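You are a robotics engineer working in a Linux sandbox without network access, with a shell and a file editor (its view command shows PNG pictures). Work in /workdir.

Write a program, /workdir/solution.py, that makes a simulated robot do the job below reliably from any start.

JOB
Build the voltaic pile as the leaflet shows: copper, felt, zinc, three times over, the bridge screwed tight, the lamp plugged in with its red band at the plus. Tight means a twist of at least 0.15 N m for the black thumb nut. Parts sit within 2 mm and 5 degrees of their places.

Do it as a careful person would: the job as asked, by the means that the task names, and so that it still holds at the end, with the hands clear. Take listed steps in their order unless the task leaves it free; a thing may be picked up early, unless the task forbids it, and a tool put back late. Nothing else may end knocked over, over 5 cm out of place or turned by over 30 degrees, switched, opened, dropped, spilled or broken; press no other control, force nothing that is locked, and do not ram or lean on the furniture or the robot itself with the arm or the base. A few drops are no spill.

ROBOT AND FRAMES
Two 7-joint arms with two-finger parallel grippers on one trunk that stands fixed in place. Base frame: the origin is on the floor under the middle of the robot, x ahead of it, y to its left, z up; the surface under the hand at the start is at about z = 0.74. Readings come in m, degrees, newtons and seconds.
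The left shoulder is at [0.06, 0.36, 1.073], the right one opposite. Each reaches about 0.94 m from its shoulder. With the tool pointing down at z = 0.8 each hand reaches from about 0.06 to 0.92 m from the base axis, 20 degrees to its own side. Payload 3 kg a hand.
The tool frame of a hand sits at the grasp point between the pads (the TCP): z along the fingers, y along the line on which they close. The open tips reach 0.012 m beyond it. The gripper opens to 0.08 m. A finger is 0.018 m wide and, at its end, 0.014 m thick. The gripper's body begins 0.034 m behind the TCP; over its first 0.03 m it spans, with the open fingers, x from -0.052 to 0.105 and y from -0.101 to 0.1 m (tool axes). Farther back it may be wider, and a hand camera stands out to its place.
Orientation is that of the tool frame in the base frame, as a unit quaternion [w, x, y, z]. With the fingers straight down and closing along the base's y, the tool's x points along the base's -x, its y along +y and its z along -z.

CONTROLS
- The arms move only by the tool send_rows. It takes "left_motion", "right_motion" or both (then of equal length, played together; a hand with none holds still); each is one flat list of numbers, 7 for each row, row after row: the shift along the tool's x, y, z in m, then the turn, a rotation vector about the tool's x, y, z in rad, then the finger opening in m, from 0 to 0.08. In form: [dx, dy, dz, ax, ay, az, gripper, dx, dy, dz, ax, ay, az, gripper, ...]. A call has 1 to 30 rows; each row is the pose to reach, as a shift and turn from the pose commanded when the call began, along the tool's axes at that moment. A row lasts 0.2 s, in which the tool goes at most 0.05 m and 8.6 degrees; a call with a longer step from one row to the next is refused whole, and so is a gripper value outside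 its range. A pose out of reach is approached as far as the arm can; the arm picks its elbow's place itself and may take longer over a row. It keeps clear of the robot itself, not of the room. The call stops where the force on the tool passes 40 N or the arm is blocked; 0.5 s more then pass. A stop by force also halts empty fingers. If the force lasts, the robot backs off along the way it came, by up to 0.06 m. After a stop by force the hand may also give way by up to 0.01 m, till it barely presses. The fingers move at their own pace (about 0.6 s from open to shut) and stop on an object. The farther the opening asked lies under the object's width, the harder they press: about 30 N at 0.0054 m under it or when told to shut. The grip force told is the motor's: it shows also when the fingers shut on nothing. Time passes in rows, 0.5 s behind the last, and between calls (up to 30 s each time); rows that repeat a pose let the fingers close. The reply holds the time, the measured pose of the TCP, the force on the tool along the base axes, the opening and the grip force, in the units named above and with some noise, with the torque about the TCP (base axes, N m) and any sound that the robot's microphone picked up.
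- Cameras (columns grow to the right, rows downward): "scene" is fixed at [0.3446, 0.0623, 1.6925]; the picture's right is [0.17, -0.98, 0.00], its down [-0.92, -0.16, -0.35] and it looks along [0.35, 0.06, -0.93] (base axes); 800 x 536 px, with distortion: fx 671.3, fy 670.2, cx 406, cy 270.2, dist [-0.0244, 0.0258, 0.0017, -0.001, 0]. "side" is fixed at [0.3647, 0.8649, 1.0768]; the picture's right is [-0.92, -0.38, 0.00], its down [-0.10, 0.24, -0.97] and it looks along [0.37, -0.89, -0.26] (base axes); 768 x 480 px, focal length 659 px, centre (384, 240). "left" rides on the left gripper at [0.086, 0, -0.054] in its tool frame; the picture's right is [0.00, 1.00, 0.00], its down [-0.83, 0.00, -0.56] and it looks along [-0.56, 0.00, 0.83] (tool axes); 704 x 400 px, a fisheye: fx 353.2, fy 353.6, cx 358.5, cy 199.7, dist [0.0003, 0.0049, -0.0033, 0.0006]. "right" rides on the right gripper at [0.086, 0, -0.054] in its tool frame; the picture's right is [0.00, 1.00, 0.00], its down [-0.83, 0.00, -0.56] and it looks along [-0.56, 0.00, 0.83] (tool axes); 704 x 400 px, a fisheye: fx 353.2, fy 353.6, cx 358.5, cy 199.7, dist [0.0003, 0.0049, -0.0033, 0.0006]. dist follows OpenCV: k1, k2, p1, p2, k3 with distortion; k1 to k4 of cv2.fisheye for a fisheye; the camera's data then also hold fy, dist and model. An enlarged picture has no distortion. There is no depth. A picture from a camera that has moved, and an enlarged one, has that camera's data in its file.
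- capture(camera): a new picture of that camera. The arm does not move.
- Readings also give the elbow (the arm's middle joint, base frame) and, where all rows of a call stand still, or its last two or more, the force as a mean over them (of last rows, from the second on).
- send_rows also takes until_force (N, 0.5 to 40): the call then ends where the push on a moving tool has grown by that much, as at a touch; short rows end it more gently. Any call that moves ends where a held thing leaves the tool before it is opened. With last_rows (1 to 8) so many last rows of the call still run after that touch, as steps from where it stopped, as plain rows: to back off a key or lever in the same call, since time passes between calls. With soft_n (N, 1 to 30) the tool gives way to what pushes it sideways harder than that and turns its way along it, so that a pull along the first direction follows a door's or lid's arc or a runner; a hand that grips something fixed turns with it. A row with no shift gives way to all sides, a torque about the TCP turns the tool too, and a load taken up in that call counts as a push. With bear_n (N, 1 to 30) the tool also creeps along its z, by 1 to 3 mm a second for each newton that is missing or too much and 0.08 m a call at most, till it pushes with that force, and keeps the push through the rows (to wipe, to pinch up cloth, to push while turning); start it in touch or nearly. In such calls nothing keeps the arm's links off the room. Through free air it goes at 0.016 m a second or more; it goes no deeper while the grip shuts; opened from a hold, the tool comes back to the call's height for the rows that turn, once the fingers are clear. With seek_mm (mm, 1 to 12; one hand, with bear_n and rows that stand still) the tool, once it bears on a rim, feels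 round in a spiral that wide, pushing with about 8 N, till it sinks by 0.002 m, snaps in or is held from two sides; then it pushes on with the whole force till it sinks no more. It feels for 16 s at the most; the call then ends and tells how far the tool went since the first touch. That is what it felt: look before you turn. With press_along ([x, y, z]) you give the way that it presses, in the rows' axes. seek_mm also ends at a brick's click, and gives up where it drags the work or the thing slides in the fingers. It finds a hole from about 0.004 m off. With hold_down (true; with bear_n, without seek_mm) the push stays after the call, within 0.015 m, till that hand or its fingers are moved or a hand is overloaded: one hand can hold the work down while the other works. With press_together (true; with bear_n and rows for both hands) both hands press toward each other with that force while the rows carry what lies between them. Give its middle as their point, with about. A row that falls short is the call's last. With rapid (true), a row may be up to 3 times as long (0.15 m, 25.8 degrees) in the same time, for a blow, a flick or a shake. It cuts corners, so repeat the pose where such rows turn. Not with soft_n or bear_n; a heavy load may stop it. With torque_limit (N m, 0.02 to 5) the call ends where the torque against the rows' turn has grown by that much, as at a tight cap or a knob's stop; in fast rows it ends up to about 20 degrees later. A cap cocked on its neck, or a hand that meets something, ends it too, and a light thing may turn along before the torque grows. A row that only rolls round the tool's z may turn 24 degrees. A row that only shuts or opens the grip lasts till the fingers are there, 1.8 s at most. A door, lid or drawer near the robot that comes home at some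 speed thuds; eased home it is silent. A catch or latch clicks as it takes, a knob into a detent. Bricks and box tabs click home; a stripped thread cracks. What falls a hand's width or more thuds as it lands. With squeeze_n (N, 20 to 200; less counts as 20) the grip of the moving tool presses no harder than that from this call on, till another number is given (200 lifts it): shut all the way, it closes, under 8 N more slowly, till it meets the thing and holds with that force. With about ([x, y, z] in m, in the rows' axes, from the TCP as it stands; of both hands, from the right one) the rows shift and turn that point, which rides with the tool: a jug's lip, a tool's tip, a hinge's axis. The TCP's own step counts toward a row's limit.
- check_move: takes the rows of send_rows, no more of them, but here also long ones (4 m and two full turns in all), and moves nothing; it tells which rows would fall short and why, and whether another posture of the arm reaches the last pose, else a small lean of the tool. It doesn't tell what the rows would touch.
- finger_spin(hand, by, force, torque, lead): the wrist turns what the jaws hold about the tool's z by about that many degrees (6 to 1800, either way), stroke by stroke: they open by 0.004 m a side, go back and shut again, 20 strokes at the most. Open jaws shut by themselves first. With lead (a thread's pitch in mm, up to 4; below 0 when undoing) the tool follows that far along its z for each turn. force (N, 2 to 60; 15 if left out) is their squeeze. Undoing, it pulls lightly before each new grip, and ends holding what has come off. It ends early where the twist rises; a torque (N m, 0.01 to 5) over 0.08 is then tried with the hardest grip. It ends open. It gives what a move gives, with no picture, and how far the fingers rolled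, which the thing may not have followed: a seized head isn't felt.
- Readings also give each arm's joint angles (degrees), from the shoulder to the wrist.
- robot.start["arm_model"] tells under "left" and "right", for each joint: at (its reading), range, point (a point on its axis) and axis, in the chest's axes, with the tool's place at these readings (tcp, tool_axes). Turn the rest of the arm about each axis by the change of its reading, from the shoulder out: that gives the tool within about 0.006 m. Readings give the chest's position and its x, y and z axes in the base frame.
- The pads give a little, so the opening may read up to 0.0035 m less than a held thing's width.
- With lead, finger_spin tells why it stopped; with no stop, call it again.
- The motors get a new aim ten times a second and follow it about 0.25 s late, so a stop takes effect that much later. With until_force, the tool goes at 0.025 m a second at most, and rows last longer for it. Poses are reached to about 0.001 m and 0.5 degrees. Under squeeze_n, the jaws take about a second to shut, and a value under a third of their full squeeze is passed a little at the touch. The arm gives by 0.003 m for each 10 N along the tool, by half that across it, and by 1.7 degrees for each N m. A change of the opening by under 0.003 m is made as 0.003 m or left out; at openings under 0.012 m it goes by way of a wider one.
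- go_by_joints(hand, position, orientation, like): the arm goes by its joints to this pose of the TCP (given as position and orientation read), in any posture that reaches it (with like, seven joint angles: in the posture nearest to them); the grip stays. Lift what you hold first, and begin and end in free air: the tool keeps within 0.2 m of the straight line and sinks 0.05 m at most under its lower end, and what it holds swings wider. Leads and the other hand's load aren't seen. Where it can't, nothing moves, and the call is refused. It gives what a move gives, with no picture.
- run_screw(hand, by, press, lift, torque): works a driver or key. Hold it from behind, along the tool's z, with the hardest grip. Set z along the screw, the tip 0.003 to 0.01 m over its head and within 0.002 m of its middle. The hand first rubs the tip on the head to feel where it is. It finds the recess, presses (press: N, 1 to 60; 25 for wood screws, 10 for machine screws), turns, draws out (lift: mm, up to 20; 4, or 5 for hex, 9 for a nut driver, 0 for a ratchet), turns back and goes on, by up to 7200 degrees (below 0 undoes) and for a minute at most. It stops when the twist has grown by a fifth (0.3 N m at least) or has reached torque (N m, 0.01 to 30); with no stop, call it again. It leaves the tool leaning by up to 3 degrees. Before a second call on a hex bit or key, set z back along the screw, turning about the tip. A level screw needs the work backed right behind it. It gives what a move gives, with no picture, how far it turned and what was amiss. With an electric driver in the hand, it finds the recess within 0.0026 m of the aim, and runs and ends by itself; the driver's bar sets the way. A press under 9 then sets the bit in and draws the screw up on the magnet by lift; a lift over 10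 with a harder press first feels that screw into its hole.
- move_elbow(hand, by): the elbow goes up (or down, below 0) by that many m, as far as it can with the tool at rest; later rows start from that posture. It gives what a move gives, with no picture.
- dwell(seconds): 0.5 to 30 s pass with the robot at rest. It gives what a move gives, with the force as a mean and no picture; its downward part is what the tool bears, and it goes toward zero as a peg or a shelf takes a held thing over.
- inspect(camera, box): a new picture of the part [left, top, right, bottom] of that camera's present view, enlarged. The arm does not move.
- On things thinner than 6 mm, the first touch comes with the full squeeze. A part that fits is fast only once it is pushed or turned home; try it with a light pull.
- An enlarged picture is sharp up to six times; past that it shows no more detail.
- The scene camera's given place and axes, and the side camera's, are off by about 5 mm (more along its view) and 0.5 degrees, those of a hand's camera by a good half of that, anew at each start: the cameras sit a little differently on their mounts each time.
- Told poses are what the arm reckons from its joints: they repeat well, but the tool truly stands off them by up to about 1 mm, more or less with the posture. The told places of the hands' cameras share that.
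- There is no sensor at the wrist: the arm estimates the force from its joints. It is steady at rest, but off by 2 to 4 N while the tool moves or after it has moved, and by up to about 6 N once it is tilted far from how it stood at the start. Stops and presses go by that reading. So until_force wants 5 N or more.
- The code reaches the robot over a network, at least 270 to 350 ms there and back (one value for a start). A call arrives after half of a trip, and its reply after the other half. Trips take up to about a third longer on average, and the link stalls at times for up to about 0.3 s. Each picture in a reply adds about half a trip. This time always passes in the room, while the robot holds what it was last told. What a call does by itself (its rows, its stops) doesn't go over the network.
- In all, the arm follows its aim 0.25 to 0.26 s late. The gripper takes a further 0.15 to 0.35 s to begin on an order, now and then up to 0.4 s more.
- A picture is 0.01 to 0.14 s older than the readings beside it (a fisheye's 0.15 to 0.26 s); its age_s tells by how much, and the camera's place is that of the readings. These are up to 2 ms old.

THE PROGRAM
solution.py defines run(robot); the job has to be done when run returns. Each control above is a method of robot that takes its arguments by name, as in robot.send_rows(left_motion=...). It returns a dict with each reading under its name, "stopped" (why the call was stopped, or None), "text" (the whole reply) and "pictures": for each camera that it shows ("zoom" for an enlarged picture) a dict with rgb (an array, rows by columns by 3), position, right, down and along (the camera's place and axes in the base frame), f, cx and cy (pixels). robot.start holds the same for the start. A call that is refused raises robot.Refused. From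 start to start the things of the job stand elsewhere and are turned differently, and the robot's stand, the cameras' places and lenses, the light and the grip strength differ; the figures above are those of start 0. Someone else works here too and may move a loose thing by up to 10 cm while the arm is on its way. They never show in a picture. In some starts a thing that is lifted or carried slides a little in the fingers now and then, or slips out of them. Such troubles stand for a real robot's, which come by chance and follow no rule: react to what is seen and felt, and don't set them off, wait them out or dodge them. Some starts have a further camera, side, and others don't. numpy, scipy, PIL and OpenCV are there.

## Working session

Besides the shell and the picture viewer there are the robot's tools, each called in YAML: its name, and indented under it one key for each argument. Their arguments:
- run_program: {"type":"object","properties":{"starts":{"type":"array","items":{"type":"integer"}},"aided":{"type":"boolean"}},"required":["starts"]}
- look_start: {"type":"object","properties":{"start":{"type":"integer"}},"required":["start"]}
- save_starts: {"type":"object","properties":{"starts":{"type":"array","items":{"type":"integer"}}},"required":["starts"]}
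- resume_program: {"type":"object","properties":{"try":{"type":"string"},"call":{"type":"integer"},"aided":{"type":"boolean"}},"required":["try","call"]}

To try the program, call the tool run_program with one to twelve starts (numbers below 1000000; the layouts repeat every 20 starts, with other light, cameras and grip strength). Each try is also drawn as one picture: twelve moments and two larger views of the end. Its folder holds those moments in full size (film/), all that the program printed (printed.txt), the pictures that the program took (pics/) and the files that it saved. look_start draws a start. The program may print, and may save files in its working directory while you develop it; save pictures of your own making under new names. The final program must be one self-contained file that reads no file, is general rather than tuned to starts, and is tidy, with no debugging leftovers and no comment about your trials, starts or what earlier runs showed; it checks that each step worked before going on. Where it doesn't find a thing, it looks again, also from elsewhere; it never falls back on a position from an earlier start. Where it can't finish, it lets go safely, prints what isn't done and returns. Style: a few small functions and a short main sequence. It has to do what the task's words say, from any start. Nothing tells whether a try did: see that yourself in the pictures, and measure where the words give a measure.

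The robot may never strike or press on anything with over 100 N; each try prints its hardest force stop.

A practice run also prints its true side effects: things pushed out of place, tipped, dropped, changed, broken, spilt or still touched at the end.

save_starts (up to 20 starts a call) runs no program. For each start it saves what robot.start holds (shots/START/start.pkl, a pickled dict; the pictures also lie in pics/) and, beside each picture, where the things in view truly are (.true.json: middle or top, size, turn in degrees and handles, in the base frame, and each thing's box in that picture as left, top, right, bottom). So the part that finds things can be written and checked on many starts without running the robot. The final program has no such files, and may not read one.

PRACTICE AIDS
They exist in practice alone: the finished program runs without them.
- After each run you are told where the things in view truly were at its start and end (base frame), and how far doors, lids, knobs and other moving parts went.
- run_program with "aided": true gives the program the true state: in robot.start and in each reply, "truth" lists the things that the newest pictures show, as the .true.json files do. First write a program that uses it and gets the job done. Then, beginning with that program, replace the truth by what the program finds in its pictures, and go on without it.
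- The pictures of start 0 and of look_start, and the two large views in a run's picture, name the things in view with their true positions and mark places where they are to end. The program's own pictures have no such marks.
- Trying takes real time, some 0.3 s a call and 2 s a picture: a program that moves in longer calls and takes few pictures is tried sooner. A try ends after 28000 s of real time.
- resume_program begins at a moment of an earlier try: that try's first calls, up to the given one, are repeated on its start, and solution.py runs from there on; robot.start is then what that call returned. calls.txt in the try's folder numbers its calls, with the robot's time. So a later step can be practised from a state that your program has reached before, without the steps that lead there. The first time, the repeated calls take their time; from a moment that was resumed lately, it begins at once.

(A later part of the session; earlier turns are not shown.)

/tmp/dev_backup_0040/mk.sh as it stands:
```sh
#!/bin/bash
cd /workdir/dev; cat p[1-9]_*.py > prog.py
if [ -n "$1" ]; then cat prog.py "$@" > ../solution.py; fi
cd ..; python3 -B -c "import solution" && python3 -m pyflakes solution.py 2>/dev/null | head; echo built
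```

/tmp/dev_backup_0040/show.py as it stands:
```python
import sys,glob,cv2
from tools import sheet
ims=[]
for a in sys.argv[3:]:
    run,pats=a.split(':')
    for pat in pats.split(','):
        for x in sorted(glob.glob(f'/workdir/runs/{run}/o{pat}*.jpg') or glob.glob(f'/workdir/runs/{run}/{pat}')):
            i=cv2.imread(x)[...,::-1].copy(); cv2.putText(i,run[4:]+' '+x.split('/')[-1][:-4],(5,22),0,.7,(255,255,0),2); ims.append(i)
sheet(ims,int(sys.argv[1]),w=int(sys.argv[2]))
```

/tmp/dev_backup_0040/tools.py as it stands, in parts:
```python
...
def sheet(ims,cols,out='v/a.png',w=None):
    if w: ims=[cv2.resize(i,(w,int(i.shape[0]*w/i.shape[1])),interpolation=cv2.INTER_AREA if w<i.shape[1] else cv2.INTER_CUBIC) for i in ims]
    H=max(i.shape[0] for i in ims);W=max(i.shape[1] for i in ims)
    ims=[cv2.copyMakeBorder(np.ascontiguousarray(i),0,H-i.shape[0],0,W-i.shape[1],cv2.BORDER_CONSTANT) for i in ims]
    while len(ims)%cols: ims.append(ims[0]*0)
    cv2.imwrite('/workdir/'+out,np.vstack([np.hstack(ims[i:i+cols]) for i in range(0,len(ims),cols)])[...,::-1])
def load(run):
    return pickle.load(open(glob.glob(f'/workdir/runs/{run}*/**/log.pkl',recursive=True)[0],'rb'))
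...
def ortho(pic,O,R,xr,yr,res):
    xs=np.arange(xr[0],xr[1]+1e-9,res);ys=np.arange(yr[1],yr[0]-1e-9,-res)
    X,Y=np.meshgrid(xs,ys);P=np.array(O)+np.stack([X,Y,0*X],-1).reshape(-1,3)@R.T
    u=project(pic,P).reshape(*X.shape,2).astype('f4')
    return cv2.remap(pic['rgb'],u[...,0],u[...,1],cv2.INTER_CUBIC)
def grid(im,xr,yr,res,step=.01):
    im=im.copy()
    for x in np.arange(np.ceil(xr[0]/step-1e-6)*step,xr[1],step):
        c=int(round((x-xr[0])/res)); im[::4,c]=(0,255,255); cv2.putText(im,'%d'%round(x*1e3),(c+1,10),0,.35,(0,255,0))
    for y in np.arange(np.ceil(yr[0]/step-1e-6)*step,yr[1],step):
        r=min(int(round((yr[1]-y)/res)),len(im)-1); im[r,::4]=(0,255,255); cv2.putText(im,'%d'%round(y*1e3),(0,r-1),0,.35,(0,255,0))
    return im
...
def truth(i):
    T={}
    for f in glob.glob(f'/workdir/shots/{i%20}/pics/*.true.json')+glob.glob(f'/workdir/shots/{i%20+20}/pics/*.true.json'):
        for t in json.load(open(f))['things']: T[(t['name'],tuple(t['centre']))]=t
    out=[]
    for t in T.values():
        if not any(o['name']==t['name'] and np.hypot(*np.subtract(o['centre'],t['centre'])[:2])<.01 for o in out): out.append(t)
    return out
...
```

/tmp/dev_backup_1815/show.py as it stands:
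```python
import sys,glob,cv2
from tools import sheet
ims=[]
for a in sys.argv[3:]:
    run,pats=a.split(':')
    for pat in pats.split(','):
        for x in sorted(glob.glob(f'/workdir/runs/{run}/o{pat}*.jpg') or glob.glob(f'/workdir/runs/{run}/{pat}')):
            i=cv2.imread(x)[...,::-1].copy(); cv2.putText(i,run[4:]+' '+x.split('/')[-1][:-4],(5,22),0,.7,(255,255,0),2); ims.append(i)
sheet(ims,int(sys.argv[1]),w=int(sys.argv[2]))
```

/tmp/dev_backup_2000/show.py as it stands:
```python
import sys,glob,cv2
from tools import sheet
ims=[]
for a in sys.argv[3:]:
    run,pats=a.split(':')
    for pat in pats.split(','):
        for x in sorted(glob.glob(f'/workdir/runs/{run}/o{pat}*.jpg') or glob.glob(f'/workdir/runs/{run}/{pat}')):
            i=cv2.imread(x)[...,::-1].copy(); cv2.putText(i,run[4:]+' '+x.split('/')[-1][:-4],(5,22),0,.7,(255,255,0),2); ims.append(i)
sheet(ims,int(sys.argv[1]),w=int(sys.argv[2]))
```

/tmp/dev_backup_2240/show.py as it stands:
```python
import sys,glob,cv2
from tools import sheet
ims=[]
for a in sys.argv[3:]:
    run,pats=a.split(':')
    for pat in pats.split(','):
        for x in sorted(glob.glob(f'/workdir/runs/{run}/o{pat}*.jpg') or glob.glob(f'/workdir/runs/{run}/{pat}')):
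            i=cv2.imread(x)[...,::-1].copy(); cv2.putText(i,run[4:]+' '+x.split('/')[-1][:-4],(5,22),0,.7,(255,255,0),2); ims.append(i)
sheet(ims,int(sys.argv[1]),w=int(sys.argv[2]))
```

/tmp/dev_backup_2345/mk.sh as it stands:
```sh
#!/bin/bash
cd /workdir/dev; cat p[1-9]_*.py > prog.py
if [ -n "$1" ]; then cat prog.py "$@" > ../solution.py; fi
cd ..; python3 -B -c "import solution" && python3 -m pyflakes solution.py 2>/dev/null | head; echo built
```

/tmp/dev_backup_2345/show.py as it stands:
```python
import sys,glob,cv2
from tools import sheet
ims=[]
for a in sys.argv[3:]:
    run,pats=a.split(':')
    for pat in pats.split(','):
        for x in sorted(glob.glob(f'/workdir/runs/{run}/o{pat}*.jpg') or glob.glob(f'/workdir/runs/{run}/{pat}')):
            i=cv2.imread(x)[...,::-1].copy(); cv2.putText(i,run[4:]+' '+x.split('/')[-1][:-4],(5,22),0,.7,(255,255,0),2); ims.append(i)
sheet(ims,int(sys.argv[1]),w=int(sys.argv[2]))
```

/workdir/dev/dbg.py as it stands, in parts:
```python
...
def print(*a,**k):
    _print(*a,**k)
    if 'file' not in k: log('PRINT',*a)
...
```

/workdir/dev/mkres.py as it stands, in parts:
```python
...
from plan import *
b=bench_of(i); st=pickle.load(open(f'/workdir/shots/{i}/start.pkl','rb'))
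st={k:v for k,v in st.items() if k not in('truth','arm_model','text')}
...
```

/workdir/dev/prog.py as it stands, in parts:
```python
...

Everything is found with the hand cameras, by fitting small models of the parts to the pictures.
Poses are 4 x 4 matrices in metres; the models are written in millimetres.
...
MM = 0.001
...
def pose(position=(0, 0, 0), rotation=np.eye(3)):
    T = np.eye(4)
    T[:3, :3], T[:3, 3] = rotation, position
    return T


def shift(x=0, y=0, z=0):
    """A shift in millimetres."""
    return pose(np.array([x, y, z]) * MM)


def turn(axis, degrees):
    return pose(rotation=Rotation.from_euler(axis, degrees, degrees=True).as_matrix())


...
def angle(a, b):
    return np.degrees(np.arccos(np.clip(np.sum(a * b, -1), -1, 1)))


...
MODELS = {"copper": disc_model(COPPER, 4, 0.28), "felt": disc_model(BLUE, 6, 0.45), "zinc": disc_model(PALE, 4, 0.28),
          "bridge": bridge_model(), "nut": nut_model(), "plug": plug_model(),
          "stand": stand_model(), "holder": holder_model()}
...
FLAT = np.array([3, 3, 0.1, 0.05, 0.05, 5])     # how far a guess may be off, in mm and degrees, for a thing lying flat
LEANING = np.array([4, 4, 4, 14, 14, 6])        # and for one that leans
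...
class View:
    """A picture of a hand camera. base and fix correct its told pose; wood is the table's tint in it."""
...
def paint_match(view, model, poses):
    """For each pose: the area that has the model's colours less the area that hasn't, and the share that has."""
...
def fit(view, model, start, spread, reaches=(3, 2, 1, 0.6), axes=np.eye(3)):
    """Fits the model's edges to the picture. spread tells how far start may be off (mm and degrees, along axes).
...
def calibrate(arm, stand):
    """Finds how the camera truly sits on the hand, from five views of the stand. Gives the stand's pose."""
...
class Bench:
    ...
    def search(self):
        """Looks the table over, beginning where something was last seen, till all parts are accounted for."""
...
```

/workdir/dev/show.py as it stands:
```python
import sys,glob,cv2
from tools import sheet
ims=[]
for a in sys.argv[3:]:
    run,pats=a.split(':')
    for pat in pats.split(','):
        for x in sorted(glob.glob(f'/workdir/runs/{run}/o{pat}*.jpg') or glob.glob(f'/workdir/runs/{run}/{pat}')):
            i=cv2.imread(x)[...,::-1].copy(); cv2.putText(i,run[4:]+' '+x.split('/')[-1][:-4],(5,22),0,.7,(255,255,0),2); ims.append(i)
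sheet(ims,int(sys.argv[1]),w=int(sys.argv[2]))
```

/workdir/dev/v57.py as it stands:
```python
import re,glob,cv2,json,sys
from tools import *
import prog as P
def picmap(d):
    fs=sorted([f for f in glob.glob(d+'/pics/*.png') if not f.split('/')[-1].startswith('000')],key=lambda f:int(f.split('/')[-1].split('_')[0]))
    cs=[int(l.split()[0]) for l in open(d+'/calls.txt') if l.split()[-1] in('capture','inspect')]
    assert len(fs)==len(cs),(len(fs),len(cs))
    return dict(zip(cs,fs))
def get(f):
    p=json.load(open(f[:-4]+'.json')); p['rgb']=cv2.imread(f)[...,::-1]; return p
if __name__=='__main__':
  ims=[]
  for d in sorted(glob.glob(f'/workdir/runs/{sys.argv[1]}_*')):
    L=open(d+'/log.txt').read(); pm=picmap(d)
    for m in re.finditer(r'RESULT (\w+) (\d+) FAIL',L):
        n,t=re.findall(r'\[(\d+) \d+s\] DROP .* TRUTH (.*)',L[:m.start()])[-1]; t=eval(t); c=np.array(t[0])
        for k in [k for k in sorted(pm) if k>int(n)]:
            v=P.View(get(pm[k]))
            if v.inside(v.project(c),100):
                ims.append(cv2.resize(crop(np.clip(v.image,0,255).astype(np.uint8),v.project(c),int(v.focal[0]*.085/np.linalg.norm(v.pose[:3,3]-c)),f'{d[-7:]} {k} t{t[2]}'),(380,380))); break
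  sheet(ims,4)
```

```bash
cd /workdir/dev; for r in 059_start8 059_start16; do ls ../runs/$r | grep -E "scan_bridge" | tr '\n' ' '; echo; done; python3 show.py 4 380 059_start1:263,381,400,418 059_start8:39?_scan_b,41?_scan_b,4[45]?_scan_b,47?_scan_b,6[67]?_scan_b 059_start16:31?_scan_b,33?_scan_b,50?_scan_b
```

```text
o048_scan_bridge_0.80.jpg o278_scan_bridge_0.80.jpg o295_scan_bridge_0.75.jpg o312_scan_bridge_0.79.jpg o332_scan_bridge_0.76.jpg o351_scan_bridge_0.71.jpg o368_scan_bridge_0.84.jpg o390_scan_bridge_0.58.jpg o409_scan_bridge_0.61.jpg o429_scan_bridge_0.62.jpg o449_scan_bridge_0.61.jpg o467_scan_bridge_0.67.jpg o488_scan_bridge_0.66.jpg o504_scan_bridge_0.69.jpg o523_scan_bridge_0.65.jpg o545_scan_bridge_0.75.jpg o569_scan_bridge_0.89.jpg o592_scan_bridge_0.74.jpg o613_scan_bridge_0.68.jpg o636_scan_bridge_0.78.jpg o650_scan_bridge_0.80.jpg o669_scan_bridge_0.65.jpg o687_scan_bridge_0.58.jpg o711_scan_bridge_0.94.jpg o727_scan_bridge_0.68.jpg o743_scan_bridge_0.62.jpg o759_scan_bridge_0.73.jpg o774_scan_bridge_0.65.jpg o789_scan_bridge_0.65.jpg o804_scan_bridge_0.63.jpg 
o040_scan_bridge_0.87.jpg o267_scan_bridge_0.76.jpg o287_scan_bridge_0.66.jpg o310_scan_bridge_0.76.jpg o330_scan_bridge_0.76.jpg o349_scan_bridge_0.70.jpg o370_scan_bridge_0.85.jpg o385_scan_bridge_0.72.jpg o403_scan_bridge_0.78.jpg o419_scan_bridge_0.74.jpg o439_scan_bridge_0.65.jpg o465_scan_bridge_0.66.jpg o486_scan_bridge_0.83.jpg o505_scan_bridge_0.69.jpg o524_scan_bridge_0.74.jpg o539_scan_bridge_0.84.jpg o563_scan_bridge_0.76.jpg o584_scan_bridge_0.89.jpg o601_scan_bridge_0.76.jpg o623_scan_bridge_0.65.jpg o643_scan_bridge_0.78.jpg o661_scan_bridge_0.78.jpg o683_scan_bridge_0.50.jpg o700_scan_bridge_0.83.jpg o801_scan_bridge_0.75.jpg o820_scan_bridge_0.74.jpg o840_scan_bridge_0.66.jpg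 o861_scan_bridge_0.95.jpg o878_scan_bridge_0.76.jpg o896_scan_bridge_0.78.jpg o910_scan_bridge_0.73.jpg o920_scan_bridge_0.74.jpg o934_scan_bridge_0.66.jpg o955_scan_bridge_0.78.jpg 
```

View /workdir/v/a.png

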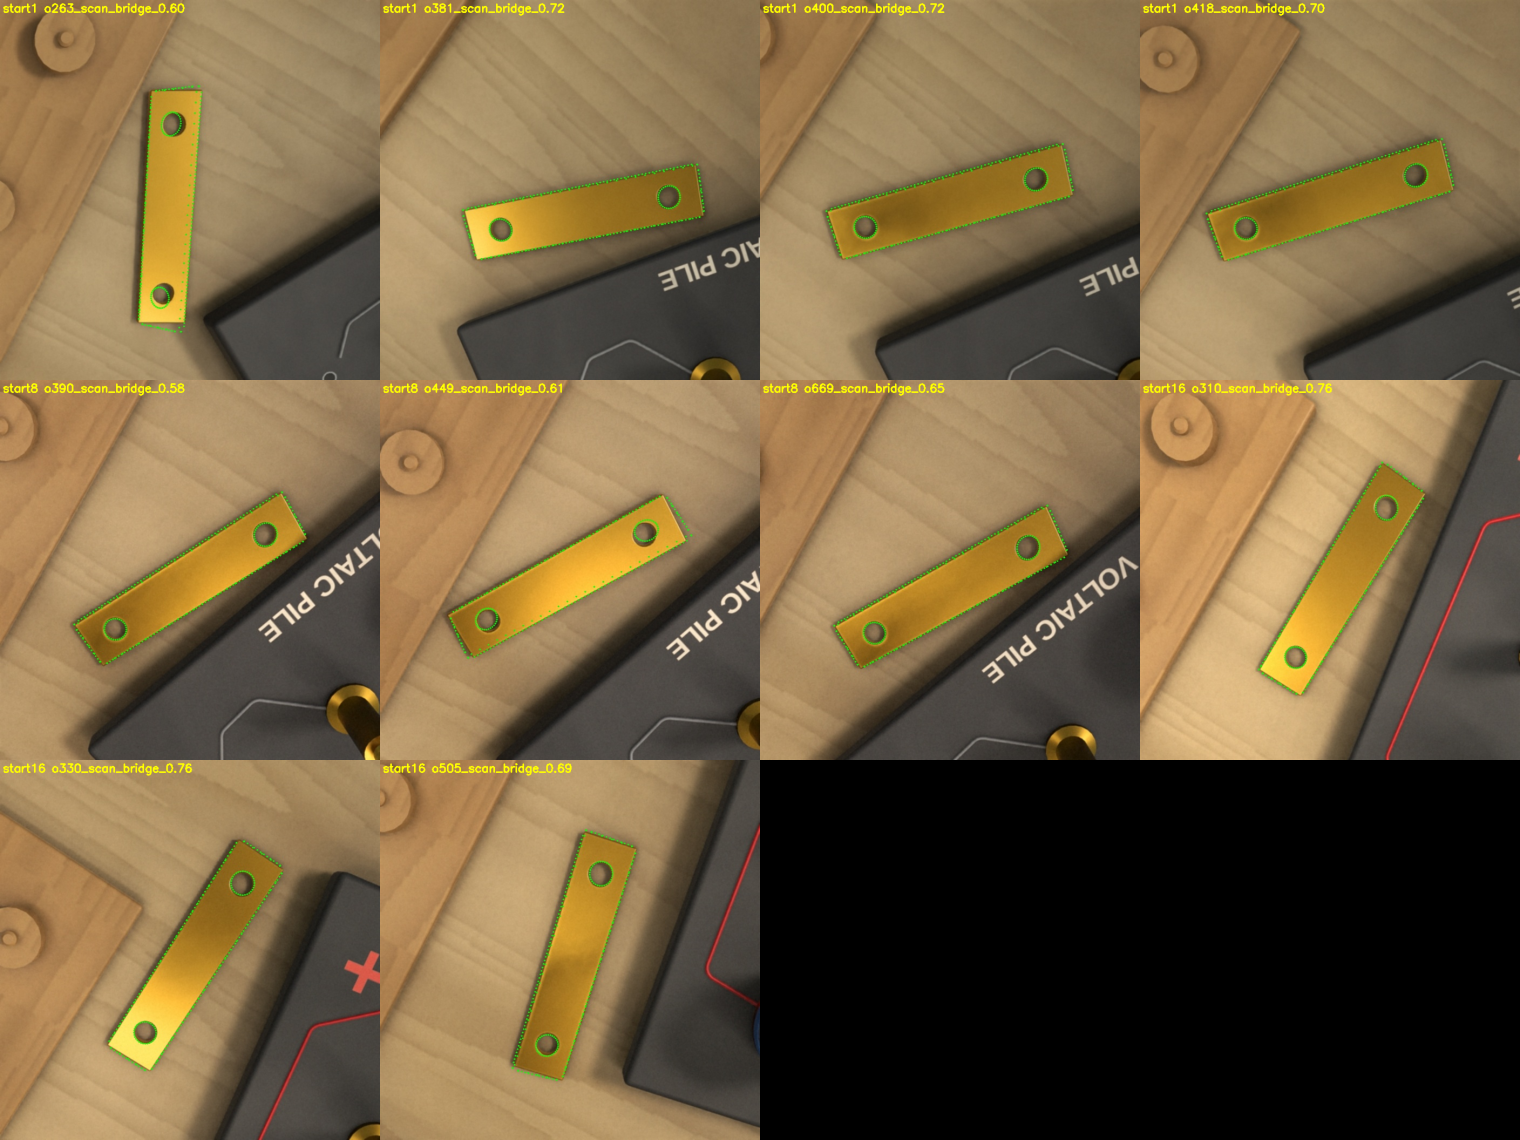

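```bash
cd /workdir/dev; cat ev11.py; head -50 ../runs/059_start8/calls.txt | tr '\n' ';'; sed -n 1,45p ../runs/059_start8/log.txt | cut -c1-150; cat ../runs/059_start8/pics/$(ls ../runs/059_start8/pics | grep json | sed -n 8p)
```

```text
import sys,time
from tools import *
import prog as P
from prog import np
np.set_printoptions(suppress=True,precision=1,linewidth=200)
d='/workdir/runs/056_start181/pics/'
def get(f):
    p=json.load(open(f[:-4]+'.json')); p['rgb']=cv2.imread(f)[...,::-1]; return p
wood=P.View(get(d+'027_right.png')).wood
c=np.array([.689,-.062,.759]); M=P.MODELS['bridge']; ims=[]
num=lambda f:int(f.split('/')[-1].split('_')[0])
for f in sorted(glob.glob(d+'*.png'),key=num):
    if not 330<num(f)<470: continue
    v=P.View(get(f),wood=wood)
    if not v.inside(v.project(c),30): continue
    t=time.time(); g=P.guesses(v,M,c,100); r=P.detect(v,M,c,100)
    s=f'{num(f)} g{len(g)} '
    for T in r[:1]:
        T2,q=P.identify(v,M,T); s+=f'{M.centre(T2)*1e3} y{np.degrees(np.arctan2(T2[1,0],T2[0,0]))%180:.0f} t{P.angle(T2[:3,2],P.Z):.0f} q{q:.2f} p{P.paint_match(v,M,T2)[1]:.2f}'
    print(s,f'{time.time()-t:.1f}s'); ims.append(crop(overlay(v,[(M,T2)] if r else []),v.project(c),int(v.focal[0]*.07/np.linalg.norm(v.pose[:3,3]-c)),s[:4]))
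sheet(ims[:15],5)
1 3.1 s send_rows;2 6.0 s send_rows;3 6.3 s capture;4 9.1 s send_rows;5 9.3 s capture;6 10.0 s inspect;7 12.8 s send_rows;8 13.1 s inspect;9 16.5 s send_rows;10 16.8 s inspect;11 20.8 s send_rows;12 21.1 s inspect;13 23.3 s send_rows;14 25.3 s send_rows;15 25.6 s inspect;16 27.9 s send_rows;17 29.9 s send_rows;18 30.2 s inspect;19 34.6 s send_rows;20 36.0 s move_elbow;21 38.8 s send_rows;22 39.1 s capture;23 42.4 s send_rows;24 42.7 s capture;25 43.3 s inspect;26 46.1 s send_rows;27 46.4 s inspect;28 49.8 s send_rows;29 50.1 s inspect;30 53.7 s send_rows;31 54.0 s inspect;32 57.2 s send_rows;33 57.5 s inspect;34 58.9 s move_elbow;35 60.9 s send_rows;36 62.9 s send_rows;37 63.2 s inspect;38 68.3 s send_rows;39 68.6 s inspect;40 70.0 s inspect;41 71.7 s inspect;42 75.8 s send_rows;43 76.1 s inspect;44 79.9 s send_rows;45 80.2 s inspect;46 80.8 s inspect;47 81.8 s inspect;48 83.2 s inspect;49 88.0 s send_rows;50 88.3 s inspect;[1 3s] R do<travel [ 379.5 -380.3  999.9] F [0.6, 1.3, -0.3] o 80.0 0.1     E-408
[2 6s] L do<travel [502.3 186.8 938. ] F [-0.2, 1.2, 2.5] o 80.0 0.1     E321
[4 9s] L do<travel [679.9  67.  959.1] F [-0.4, 1.6, 0.5] o 80.0 0.2     E255
[6 9s]   fit find_stand stand [644.2 104.9 762.7] y-16.5 t0.2 q0.98 p0.91 d [ 0.9  2.7  2.7 -0.2  0.1 -0.4]
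[7 13s] L do<travel [629.5 118.3 928.4] F [-0.3, -1.7, -0.8] o 80.0 0.1     E310
[9 16s] L do<travel [647.4 114.5 908.3] F [-1.2, 0.1, -0.1] o 80.0 0.1     E324
[11 21s] L do<travel [682.3  64.  916. ] F [-0.5, 1.1, 1.0] o 80.0 0.0     E228
[13 23s] L do<travel [629.2  98.5 914.2] F [0.4, -0.7, -0.4] o 80.0 0.0     E290
[14 25s] L do<travel [603.5 114.5 914.4] F [1.3, -1.3, -0.8] o 80.0 0.0     E300
[16 28s] L do<travel [663.9 117.6 901.7] F [-0.8, 0.3, 1.3] o 80.0 0.1     E286
[17 30s] L do<travel [694.1 119.9 896.6] F [-0.7, -0.9, 0.5] o 80.0 0.1     E288
[19 35s] L do<travel [381.2 440.6 999. ] F [0.9, -1.6, -1.8] o 80.0 0.1     E367
[20 36s] R do<lift_elbow [ 379.7 -379.8  999.9] F [1.7, 0.8, 1.4] o 80.0 0.0 {'by': 0.3}    E-359
[21 39s] R do<travel [ 503.4 -186.7  938.6] F [1.3, 0.4, 1.1] o 80.0 0.0     E-324
[23 42s] R do<travel [652.1  82.3 962.3] F [0.3, -0.5, 0.6] o 80.0 0.0     E-195
[25 42s]   fit find_stand stand [643.2 107.1 752.9] y-16.4 t0.4 q1.00 p0.90 d [ 1.5  2.3 -7.1 -0.3  0.2  0. ]
[26 46s] R do<travel [632.2  91.4 919.3] F [0.4, 0.0, 2.8] o 80.0 0.1     E-229
[28 50s] R do<travel [634.4 108.7 899.1] F [0.3, -1.6, 2.5] o 80.0 0.1     E-199
[30 54s] R do<travel [634.1 130.1 915.6] F [0.5, 0.6, 0.8] o 80.0 0.1     E-163
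[32 57s] R do<travel [641.1  66.6 904.7] F [1.5, 0.9, 0.8] o 80.0 0.1     E-275
[34 59s] R do<lift_elbow [641.2  66.  904.4] F [0.5, 1.1, 1.4] o 80.0 0.1 {'by': 0.3}    E-264
[35 61s] R do<travel [625.4 123.5 893.5] F [-1.1, 1.1, 1.0] o 80.0 0.1     E-181
[36 63s] R do<travel [616.9 153.7 887.8] F [0.5, 0.6, 1.3] o 80.0 0.0     E-141
[38 68s] R do<travel [ 765.8 -316.3  939.4] F [-0.4, 1.0, 0.4] o 80.0 0.1     E-342
[40 68s]   fit scan nut [ 682.5 -191.   748. ] y0.2 t0.0 q0.78 p0.86 d [ 0.1 -0.   0.   0.  -0.  -0. ]
[41 68s]   fit scan nut [ 624.5 -195.   748. ] y-0.8 t0.0 q0.78 p0.83 d [ 0.1  0.   0.   0.   0.  -0. ]
[42 76s] R do<travel [ 575.7 -317.1  939.1] F [1.4, 0.9, 1.2] o 80.0 0.0     E-347
[44 80s] R do<travel [ 749.6 -130.9  940.4] F [0.1, 0.9, 1.7] o 80.0 0.2     E-269
[46 80s]   fit scan copper [634.5 -72.8 756.5] y-7.7 t0.0 q0.92 p1.00 d [ 0.   0.1 -0.   0.   0.   0. ]
[47 80s]   fit scan felt [706.4 -72.9 756.5] y-3.8 t0.0 q0.94 p0.98 d [ 0.  0.  0. -0.  0.  0.]
[48 80s]   fit scan bridge [ 683.2 -140.3  748. ] y-0.0 t0.0 q0.80 p1.00 d [-1.1  0.4 -8.5 -0.   0.  -0.1]
[49 88s] R do<travel [ 571.5 -124.   937.5] F [0.4, 1.1, 0.8] o 80.0 0.0     E-292
[51 88s]   fit scan zinc [562.  -72.9 756.4] y-0.2 t0.0 q0.95 p0.98 d [ 0.1  0.  -0.  -0.   0.   0.1]
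[52 88s]   fit scan plug [505.4 -87.9 750.4] y21.0 t90.0 q0.94 p0.97 d [ 0.1 -0.  -0.  -0.   0.  -0.1]
[53 99s] R do<travel [712.6  29.9 940.7] F [-1.1, -0.3, 2.0] o 80.0 0.1     E-221
[55 99s]   fit scan copper [645.4 -67.6 774.5] y-71.8 t55.0 q0.22 p0.43 d [-0.4  3.4  8.5  3.2  0.8  5. ]
[56 99s]   fit scan zinc [793.5 148.2 774.5] y-62.6 t55.0 q0.25 p0.91 d [-0.3 -6.   0.  -3.5 -2.1 -5.5]
[57 99s]   fit scan zinc [806.  100.3 757.9] y-65.7 t55.0 q0.17 p0.78 d [ 12.3   7.4 -16.5   3.1   1.2   4.8]
[58 99s]   fit scan plug [833.9  -3.6 757.9] y-80.4 t79.0 q0.23 p0.88 d [ -1.8  -0.1  -0.    1.8 -11.    0.8]
[59 117s] R do<travel [566.2  63.4 938.5] F [0.5, 1.0, 1.0] o 80.0 0.0     E-208
[61 117s]   fit scan zinc [498.5 -90.2 774.5] y-110.3 t55.0 q0.25 p0.61 d [ 0.5  3.1  8.5  0.8 -0.3  1.7]
[62 130s] R do<travel [ 381.  -379.1 1001.9] F [0.2, 0.9, 1.9] o 80.0 0.0     E-376
[63 134s] L do<travel [751.  215.9 942.3] F [-0.5, 1.3, 0.1] o 80.0 0.1     E305
[65 134s]   fit scan felt [703.3 328.6 756.5] y-5.2 t0.0 q0.95 p0.98 d [ 0. -0.  0.  0.  0. -0.]
[66 134s]   fit scan zinc [632.9 313.7 756.5] y3.2 t0.0 q0.70 p0.79 d [0.1 0.  0.  0.  0.  0. ]
{"position": [0.5675, 0.1782, 0.9823], "right": [0.69, 0.7238, 0.0009], "down": [0.5984, -0.5711, 0.5619], "along": [0.4072, -0.3873, -0.8272], "f": 632.6, "cx": 353.1, "cy": 447.0, "age_s": 0.203}
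```

```bash
cd /workdir/dev; cat > ds.py <<'E'
# data set of close looks at dropped parts, with the calibration redone offline
import re,glob,pickle,sys
from v57 import *
from prog import *
def calib(d,pm,L):
    out={}
    ms=list(re.finditer(r'\[(\d+) \d+s\]   fit find_stand stand \[([^\]]*)\] y(\S+)',L))[:2]
    for side,m in zip(('left','right'),ms):
        k=int(m[1]); ks=[c for c in sorted(pm) if c>k][:5]; wood=View(get(pm[[c for c in sorted(pm) if c<k][-2]])).wood
        class A:
            fix=np.eye(4); base=np.eye(4); sign=1; reply=None
            def watch(s,*a): pass
            def note(s,*a): pass
            def look(s,*a): return View(get(pm[ks.pop(0)]),wood=wood)
        a=A(); st=calibrate(a,pose(np.array(m[2].split(),float)*MM)@turn('z',float(m[3]))); out[side]=(a.base,a.fix,wood,st)
    return out
if __name__=='__main__':
    D=[]
    for d in sorted(glob.glob('/workdir/runs/05[79]_*')+glob.glob('/workdir/runs/06*')):
        if not glob.glob(d+'/log.txt'): continue
        L=open(d+'/log.txt').read(); pm=picmap(d); C=calib(d,pm,L); side=None; truth=None; n=0
        for l in L.splitlines():
            m=re.match(r'\[(\d+) \d+s\] (.*)',l)
            if not m: continue
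            k,r=int(m[1]),m[2]
            if r[:2] in('L ','R '):
                side={'L':'left','R':'right'}[r[0]]
                if 'close_on' in r or 'slide_free' in r or '<pick_up' in r and 'grip' in r: truth=None
            elif r.startswith('DROP'): truth=eval(r.split('TRUTH')[1]); kind=r.split()[1]
            elif r.startswith('SLIDE1'): truth=eval(r.split('TRUTH')[1])
            elif r.startswith('RESULT'): truth=None
            elif truth and re.match(r'  fit (scan|<listcomp>|pick_up) '+kind,r):
                c=np.array(re.search(r'\[([^\]]*)\]',r)[1].split(),float)*MM
                if np.hypot(*(c[:2]-truth[0][:2]))<.025: D.append(dict(run=d.split('/')[-1],k=k,pic=pm[k],cal=C[side],kind=kind,truth=truth,who=r.split()[1],line=r)); n+=1
        print(d,n)
    pickle.dump(D,open('ds.pkl','wb'))
E
./mk.sh; time python3 ds.py; nproc
```

```text
built
/workdir/runs/057_start1 58
/workdir/runs/057_start13 70
/workdir/runs/057_start16 70
/workdir/runs/057_start19 86
/workdir/runs/057_start2 72
/workdir/runs/057_start4 59
/workdir/runs/057_start5 52
/workdir/runs/057_start8 88
/workdir/runs/059_start1 34
/workdir/runs/059_start16 47
/workdir/runs/059_start8 34
2
real	0m21.551s
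user	0m20.374s
sys	0m0.788s
```

```bash
cd /workdir/dev; cat > ev12.py <<'E'
import pickle,sys
from v57 import *
from prog import *
np.set_printoptions(suppress=True,precision=1,linewidth=200)
D=pickle.load(open('ds.pkl','rb'))
def view(e): b,f,w,_=e['cal']; return View(get(e['pic']),b,f,w)
if __name__=='__main__':
  for e in D:
    if e['run'][:3]!='059' or e['truth'][2] not in(0,180) or e['truth'][0][2]>.743: continue
    v=view(e); M=MODELS[e['kind']]; T0=pose(e['truth'][0])@turn('z',e['truth'][1])@shift(z=-2)
    s=''
    for sp in (FLAT,np.array([3,3,3,.05,.05,5]),LEANING):
        T,sh=fit(v,M,T0,sp,(3,2,1.4,1,.6)); s+=f' | z{T[2,3]*1e3:.1f} t{angle(T[:3,2],Z):.1f} s{sh:.2f} p{paint_match(v,M,T)[1]:.2f}'
    print(e['run'][4:],e['k'],e['who'],e['line'].split(']')[1].split(' d')[0],s)
E
python3 ev12.py
```

```text
start1 263 scan  y27.3 t50.0 q0.60 p0.96  | z740.0 t0.0 s0.61 p0.96 | z737.9 t0.0 s0.73 p0.97 | z738.0 t0.8 s0.73 p0.99
start1 381 scan  y141.7 t11.7 q0.72 p0.97  | z740.0 t0.0 s0.67 p1.00 | z738.3 t0.0 s0.74 p1.00 | z738.4 t1.6 s0.74 p1.00
start1 530 scan  y74.9 t0.0 q0.62 p0.96  | z740.0 t0.0 s0.67 p0.96 | z737.8 t0.0 s0.80 p0.96 | z737.8 t2.8 s0.77 p0.96
start1 534 pick_up  y74.5 t0.5 q0.81 p1.00  | z739.9 t0.0 s0.83 p1.00 | z739.0 t0.0 s0.97 p1.00 | z738.2 t0.6 s0.96 p1.00
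start1 672 scan  y85.3 t3.0 q0.71 p0.97  | z740.0 t0.0 s0.79 p0.98 | z738.7 t0.0 s0.89 p0.99 | z738.3 t2.4 s0.89 p0.98
start1 687 scan  y84.7 t0.0 q0.69 p0.98  | z740.0 t0.0 s0.74 p0.98 | z737.3 t0.0 s0.81 p0.98 | z736.1 t9.2 s0.74 p1.00
start1 702 scan  y84.8 t0.0 q0.78 p0.96  | z740.0 t0.0 s0.85 p0.96 | z739.2 t0.0 s0.84 p0.97 | z738.3 t2.2 s0.90 p0.98
start16 287 scan  y143.4 t5.4 q0.66 p0.98  | z740.0 t0.0 s0.63 p0.97 | z738.1 t0.0 s0.72 p0.99 | z734.9 t21.2 s0.66 p0.98
start16 295 pick_up  y144.0 t0.5 q0.78 p1.00  | z739.9 t0.0 s0.80 p1.00 | z739.1 t0.0 s0.93 p1.00 | z738.4 t0.5 s0.93 p1.00
start16 310 scan  y0.3 t8.2 q0.76 p1.00  | z740.0 t0.0 s0.65 p0.99 | z738.2 t0.0 s0.71 p0.99 | z739.0 t6.3 s0.74 p0.97
start16 330 scan  y0.3 t5.5 q0.76 p1.00  | z740.0 t0.0 s0.59 p1.00 | z737.5 t0.0 s0.69 p1.00 | z736.9 t3.1 s0.70 p0.99
start16 403 scan  y169.5 t0.0 q0.78 p1.00  | z740.0 t0.0 s0.81 p1.00 | z737.9 t0.0 s0.78 p1.00 | z737.9 t9.1 s0.88 p0.98
start16 505 scan  y11.9 t11.8 q0.69 p0.97  | z740.0 t0.0 s0.70 p1.00 | z737.4 t0.0 s0.85 p1.00 | z737.1 t4.1 s0.87 p1.00
start16 524 scan  y12.1 t0.0 q0.74 p1.00  | z740.0 t0.0 s0.77 p1.00 | z738.5 t0.0 s0.81 p1.00 | z735.2 t6.9 s0.83 p1.00
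start16 528 pick_up  y12.0 t0.0 q0.85 p1.00  | z740.0 t0.0 s0.88 p1.00 | z739.1 t0.0 s0.90 p1.00 | z738.9 t0.3 s0.90 p1.00
start16 801 scan  y12.1 t5.4 q0.75 p1.00  | z740.0 t0.0 s0.60 p0.99 | z737.1 t0.0 s0.79 p1.00 | z736.1 t2.8 s0.90 p1.00
start16 820 scan  y12.1 t2.4 q0.74 p1.00  | z740.0 t0.0 s0.63 p1.00 | z737.1 t0.0 s0.79 p1.00 | z736.9 t7.5 s0.82 p1.00
start16 825 pick_up  y12.0 t0.0 q0.81 p1.00  | z740.0 t0.0 s0.84 p1.00 | z739.0 t0.0 s0.88 p1.00 | z738.1 t1.8 s0.90 p1.00
start8 332 scan  y24.9 t1.3 q0.76 p1.00  | z740.0 t0.0 s0.63 p1.00 | z736.9 t0.0 s0.89 p1.00 | z736.1 t2.0 s0.76 p1.00
start8 336 pick_up  y24.7 t0.0 q0.85 p1.00  | z740.0 t0.0 s0.89 p1.00 | z737.4 t0.0 s0.87 p1.00 | z736.6 t0.6 s0.87 p1.00
start8 390 scan  y154.4 t5.3 q0.58 p0.96  | z740.0 t0.0 s0.58 p0.98 | z738.0 t0.0 s0.68 p0.99 | z738.0 t5.3 s0.78 p0.98
start8 409 scan  y154.2 t4.9 q0.61 p0.96  | z740.0 t0.0 s0.55 p0.98 | z737.7 t0.0 s0.61 p0.98 | z737.6 t4.8 s0.73 p0.98
start8 449 scan  y149.5 t39.5 q0.61 p0.95  | z740.0 t0.0 s0.56 p0.97 | z737.9 t0.0 s0.65 p0.97 | z738.1 t4.8 s0.73 p0.98
start8 467 scan  y149.3 t6.4 q0.67 p0.97  | z740.0 t0.0 s0.67 p0.99 | z738.1 t0.0 s0.75 p0.99 | z737.3 t10.6 s0.74 p0.99
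start8 488 scan  y149.3 t6.6 q0.66 p0.97  | z740.0 t0.0 s0.61 p0.99 | z738.1 t0.0 s0.68 p0.99 | z738.0 t6.4 s0.80 p0.98
start8 504 scan  y149.4 t6.7 q0.69 p1.00  | z740.0 t0.0 s0.69 p1.00 | z738.2 t0.0 s0.70 p1.00 | z737.5 t13.8 s0.84 p0.98
start8 523 scan  y149.1 t6.2 q0.65 p0.97  | z740.0 t0.0 s0.68 p0.99 | z738.2 t0.0 s0.65 p0.99 | z738.0 t6.4 s0.82 p0.98
start8 528 pick_up  y149.6 t0.0 q0.87 p1.00  | z739.9 t0.0 s0.90 p1.00 | z738.9 t0.0 s0.89 p1.00 | z738.1 t0.7 s0.89 p1.00
start8 530 pick_up  y149.4 t0.0 q0.86 p1.00  | z739.9 t0.0 s0.88 p1.00 | z738.3 t0.0 s0.90 p1.00 | z737.7 t0.7 s0.88 p1.00
start8 545 scan  y-4.4 t2.6 q0.75 p1.00  | z740.0 t0.0 s0.74 p1.00 | z737.1 t0.0 s0.90 p1.00 | z736.1 t2.5 s0.82 p1.00
start8 553 pick_up  y-4.3 t0.0 q0.85 p1.00  | z740.0 t0.0 s0.88 p1.00 | z738.7 t0.0 s0.94 p1.00 | z739.0 t2.5 s0.93 p1.00
start8 669 scan  y151.7 t5.8 q0.65 p0.97  | z740.0 t0.0 s0.62 p0.99 | z738.2 t0.0 s0.61 p0.99 | z737.6 t4.7 s0.75 p1.00
start8 711 scan  y73.2 t0.0 q0.94 p1.00  | z740.0 t0.0 s0.97 p1.00 | z739.9 t0.0 s0.96 p1.00 | z737.9 t9.0 s0.83 p0.99
start8 743 scan  y73.0 t13.8 q0.62 p0.99  | z740.0 t0.0 s0.54 p0.98 | z738.0 t0.0 s0.68 p0.99 | z741.2 t8.1 s0.59 p0.98
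start8 759 scan  y73.0 t0.0 q0.73 p0.96  | z740.0 t0.0 s0.59 p0.98 | z738.0 t0.0 s0.61 p0.99 | z745.4 t29.9 s0.68 p0.95
start8 774 scan  y72.8 t11.9 q0.65 p0.99  | z740.0 t0.0 s0.66 p0.97 | z738.5 t0.0 s0.70 p0.98 | z741.6 t30.7 s0.71 p0.95
start8 804 scan  y73.4 t12.9 q0.63 p0.99  | z740.0 t0.0 s0.63 p0.98 | z738.5 t0.0 s0.78 p0.99 | z733.9 t15.1 s0.85 p1.00
```

```bash
cd /workdir/dev; cat > t5.py <<'E'
from tools import *
ims=[]
for i in range(20):
    s=pickle.load(open(f'/workdir/shots/{i}/start.pkl','rb')); p=s['pictures']['scene']
    xr,yr=(.35,1.15),(-.65,.65)
    im=ortho(p,[0,0,.74],np.eye(3),xr,yr,.003); im=grid(im,xr,yr,.003,.1)
    cv2.putText(im,str(i),(5,40),0,.8,(255,255,0),2); ims.append(im)
sheet(ims[:10],5,out='v/a.png'); sheet(ims[10:],5,out='v/b.png')
E
python3 t5.py
```

```text
(no output)
```

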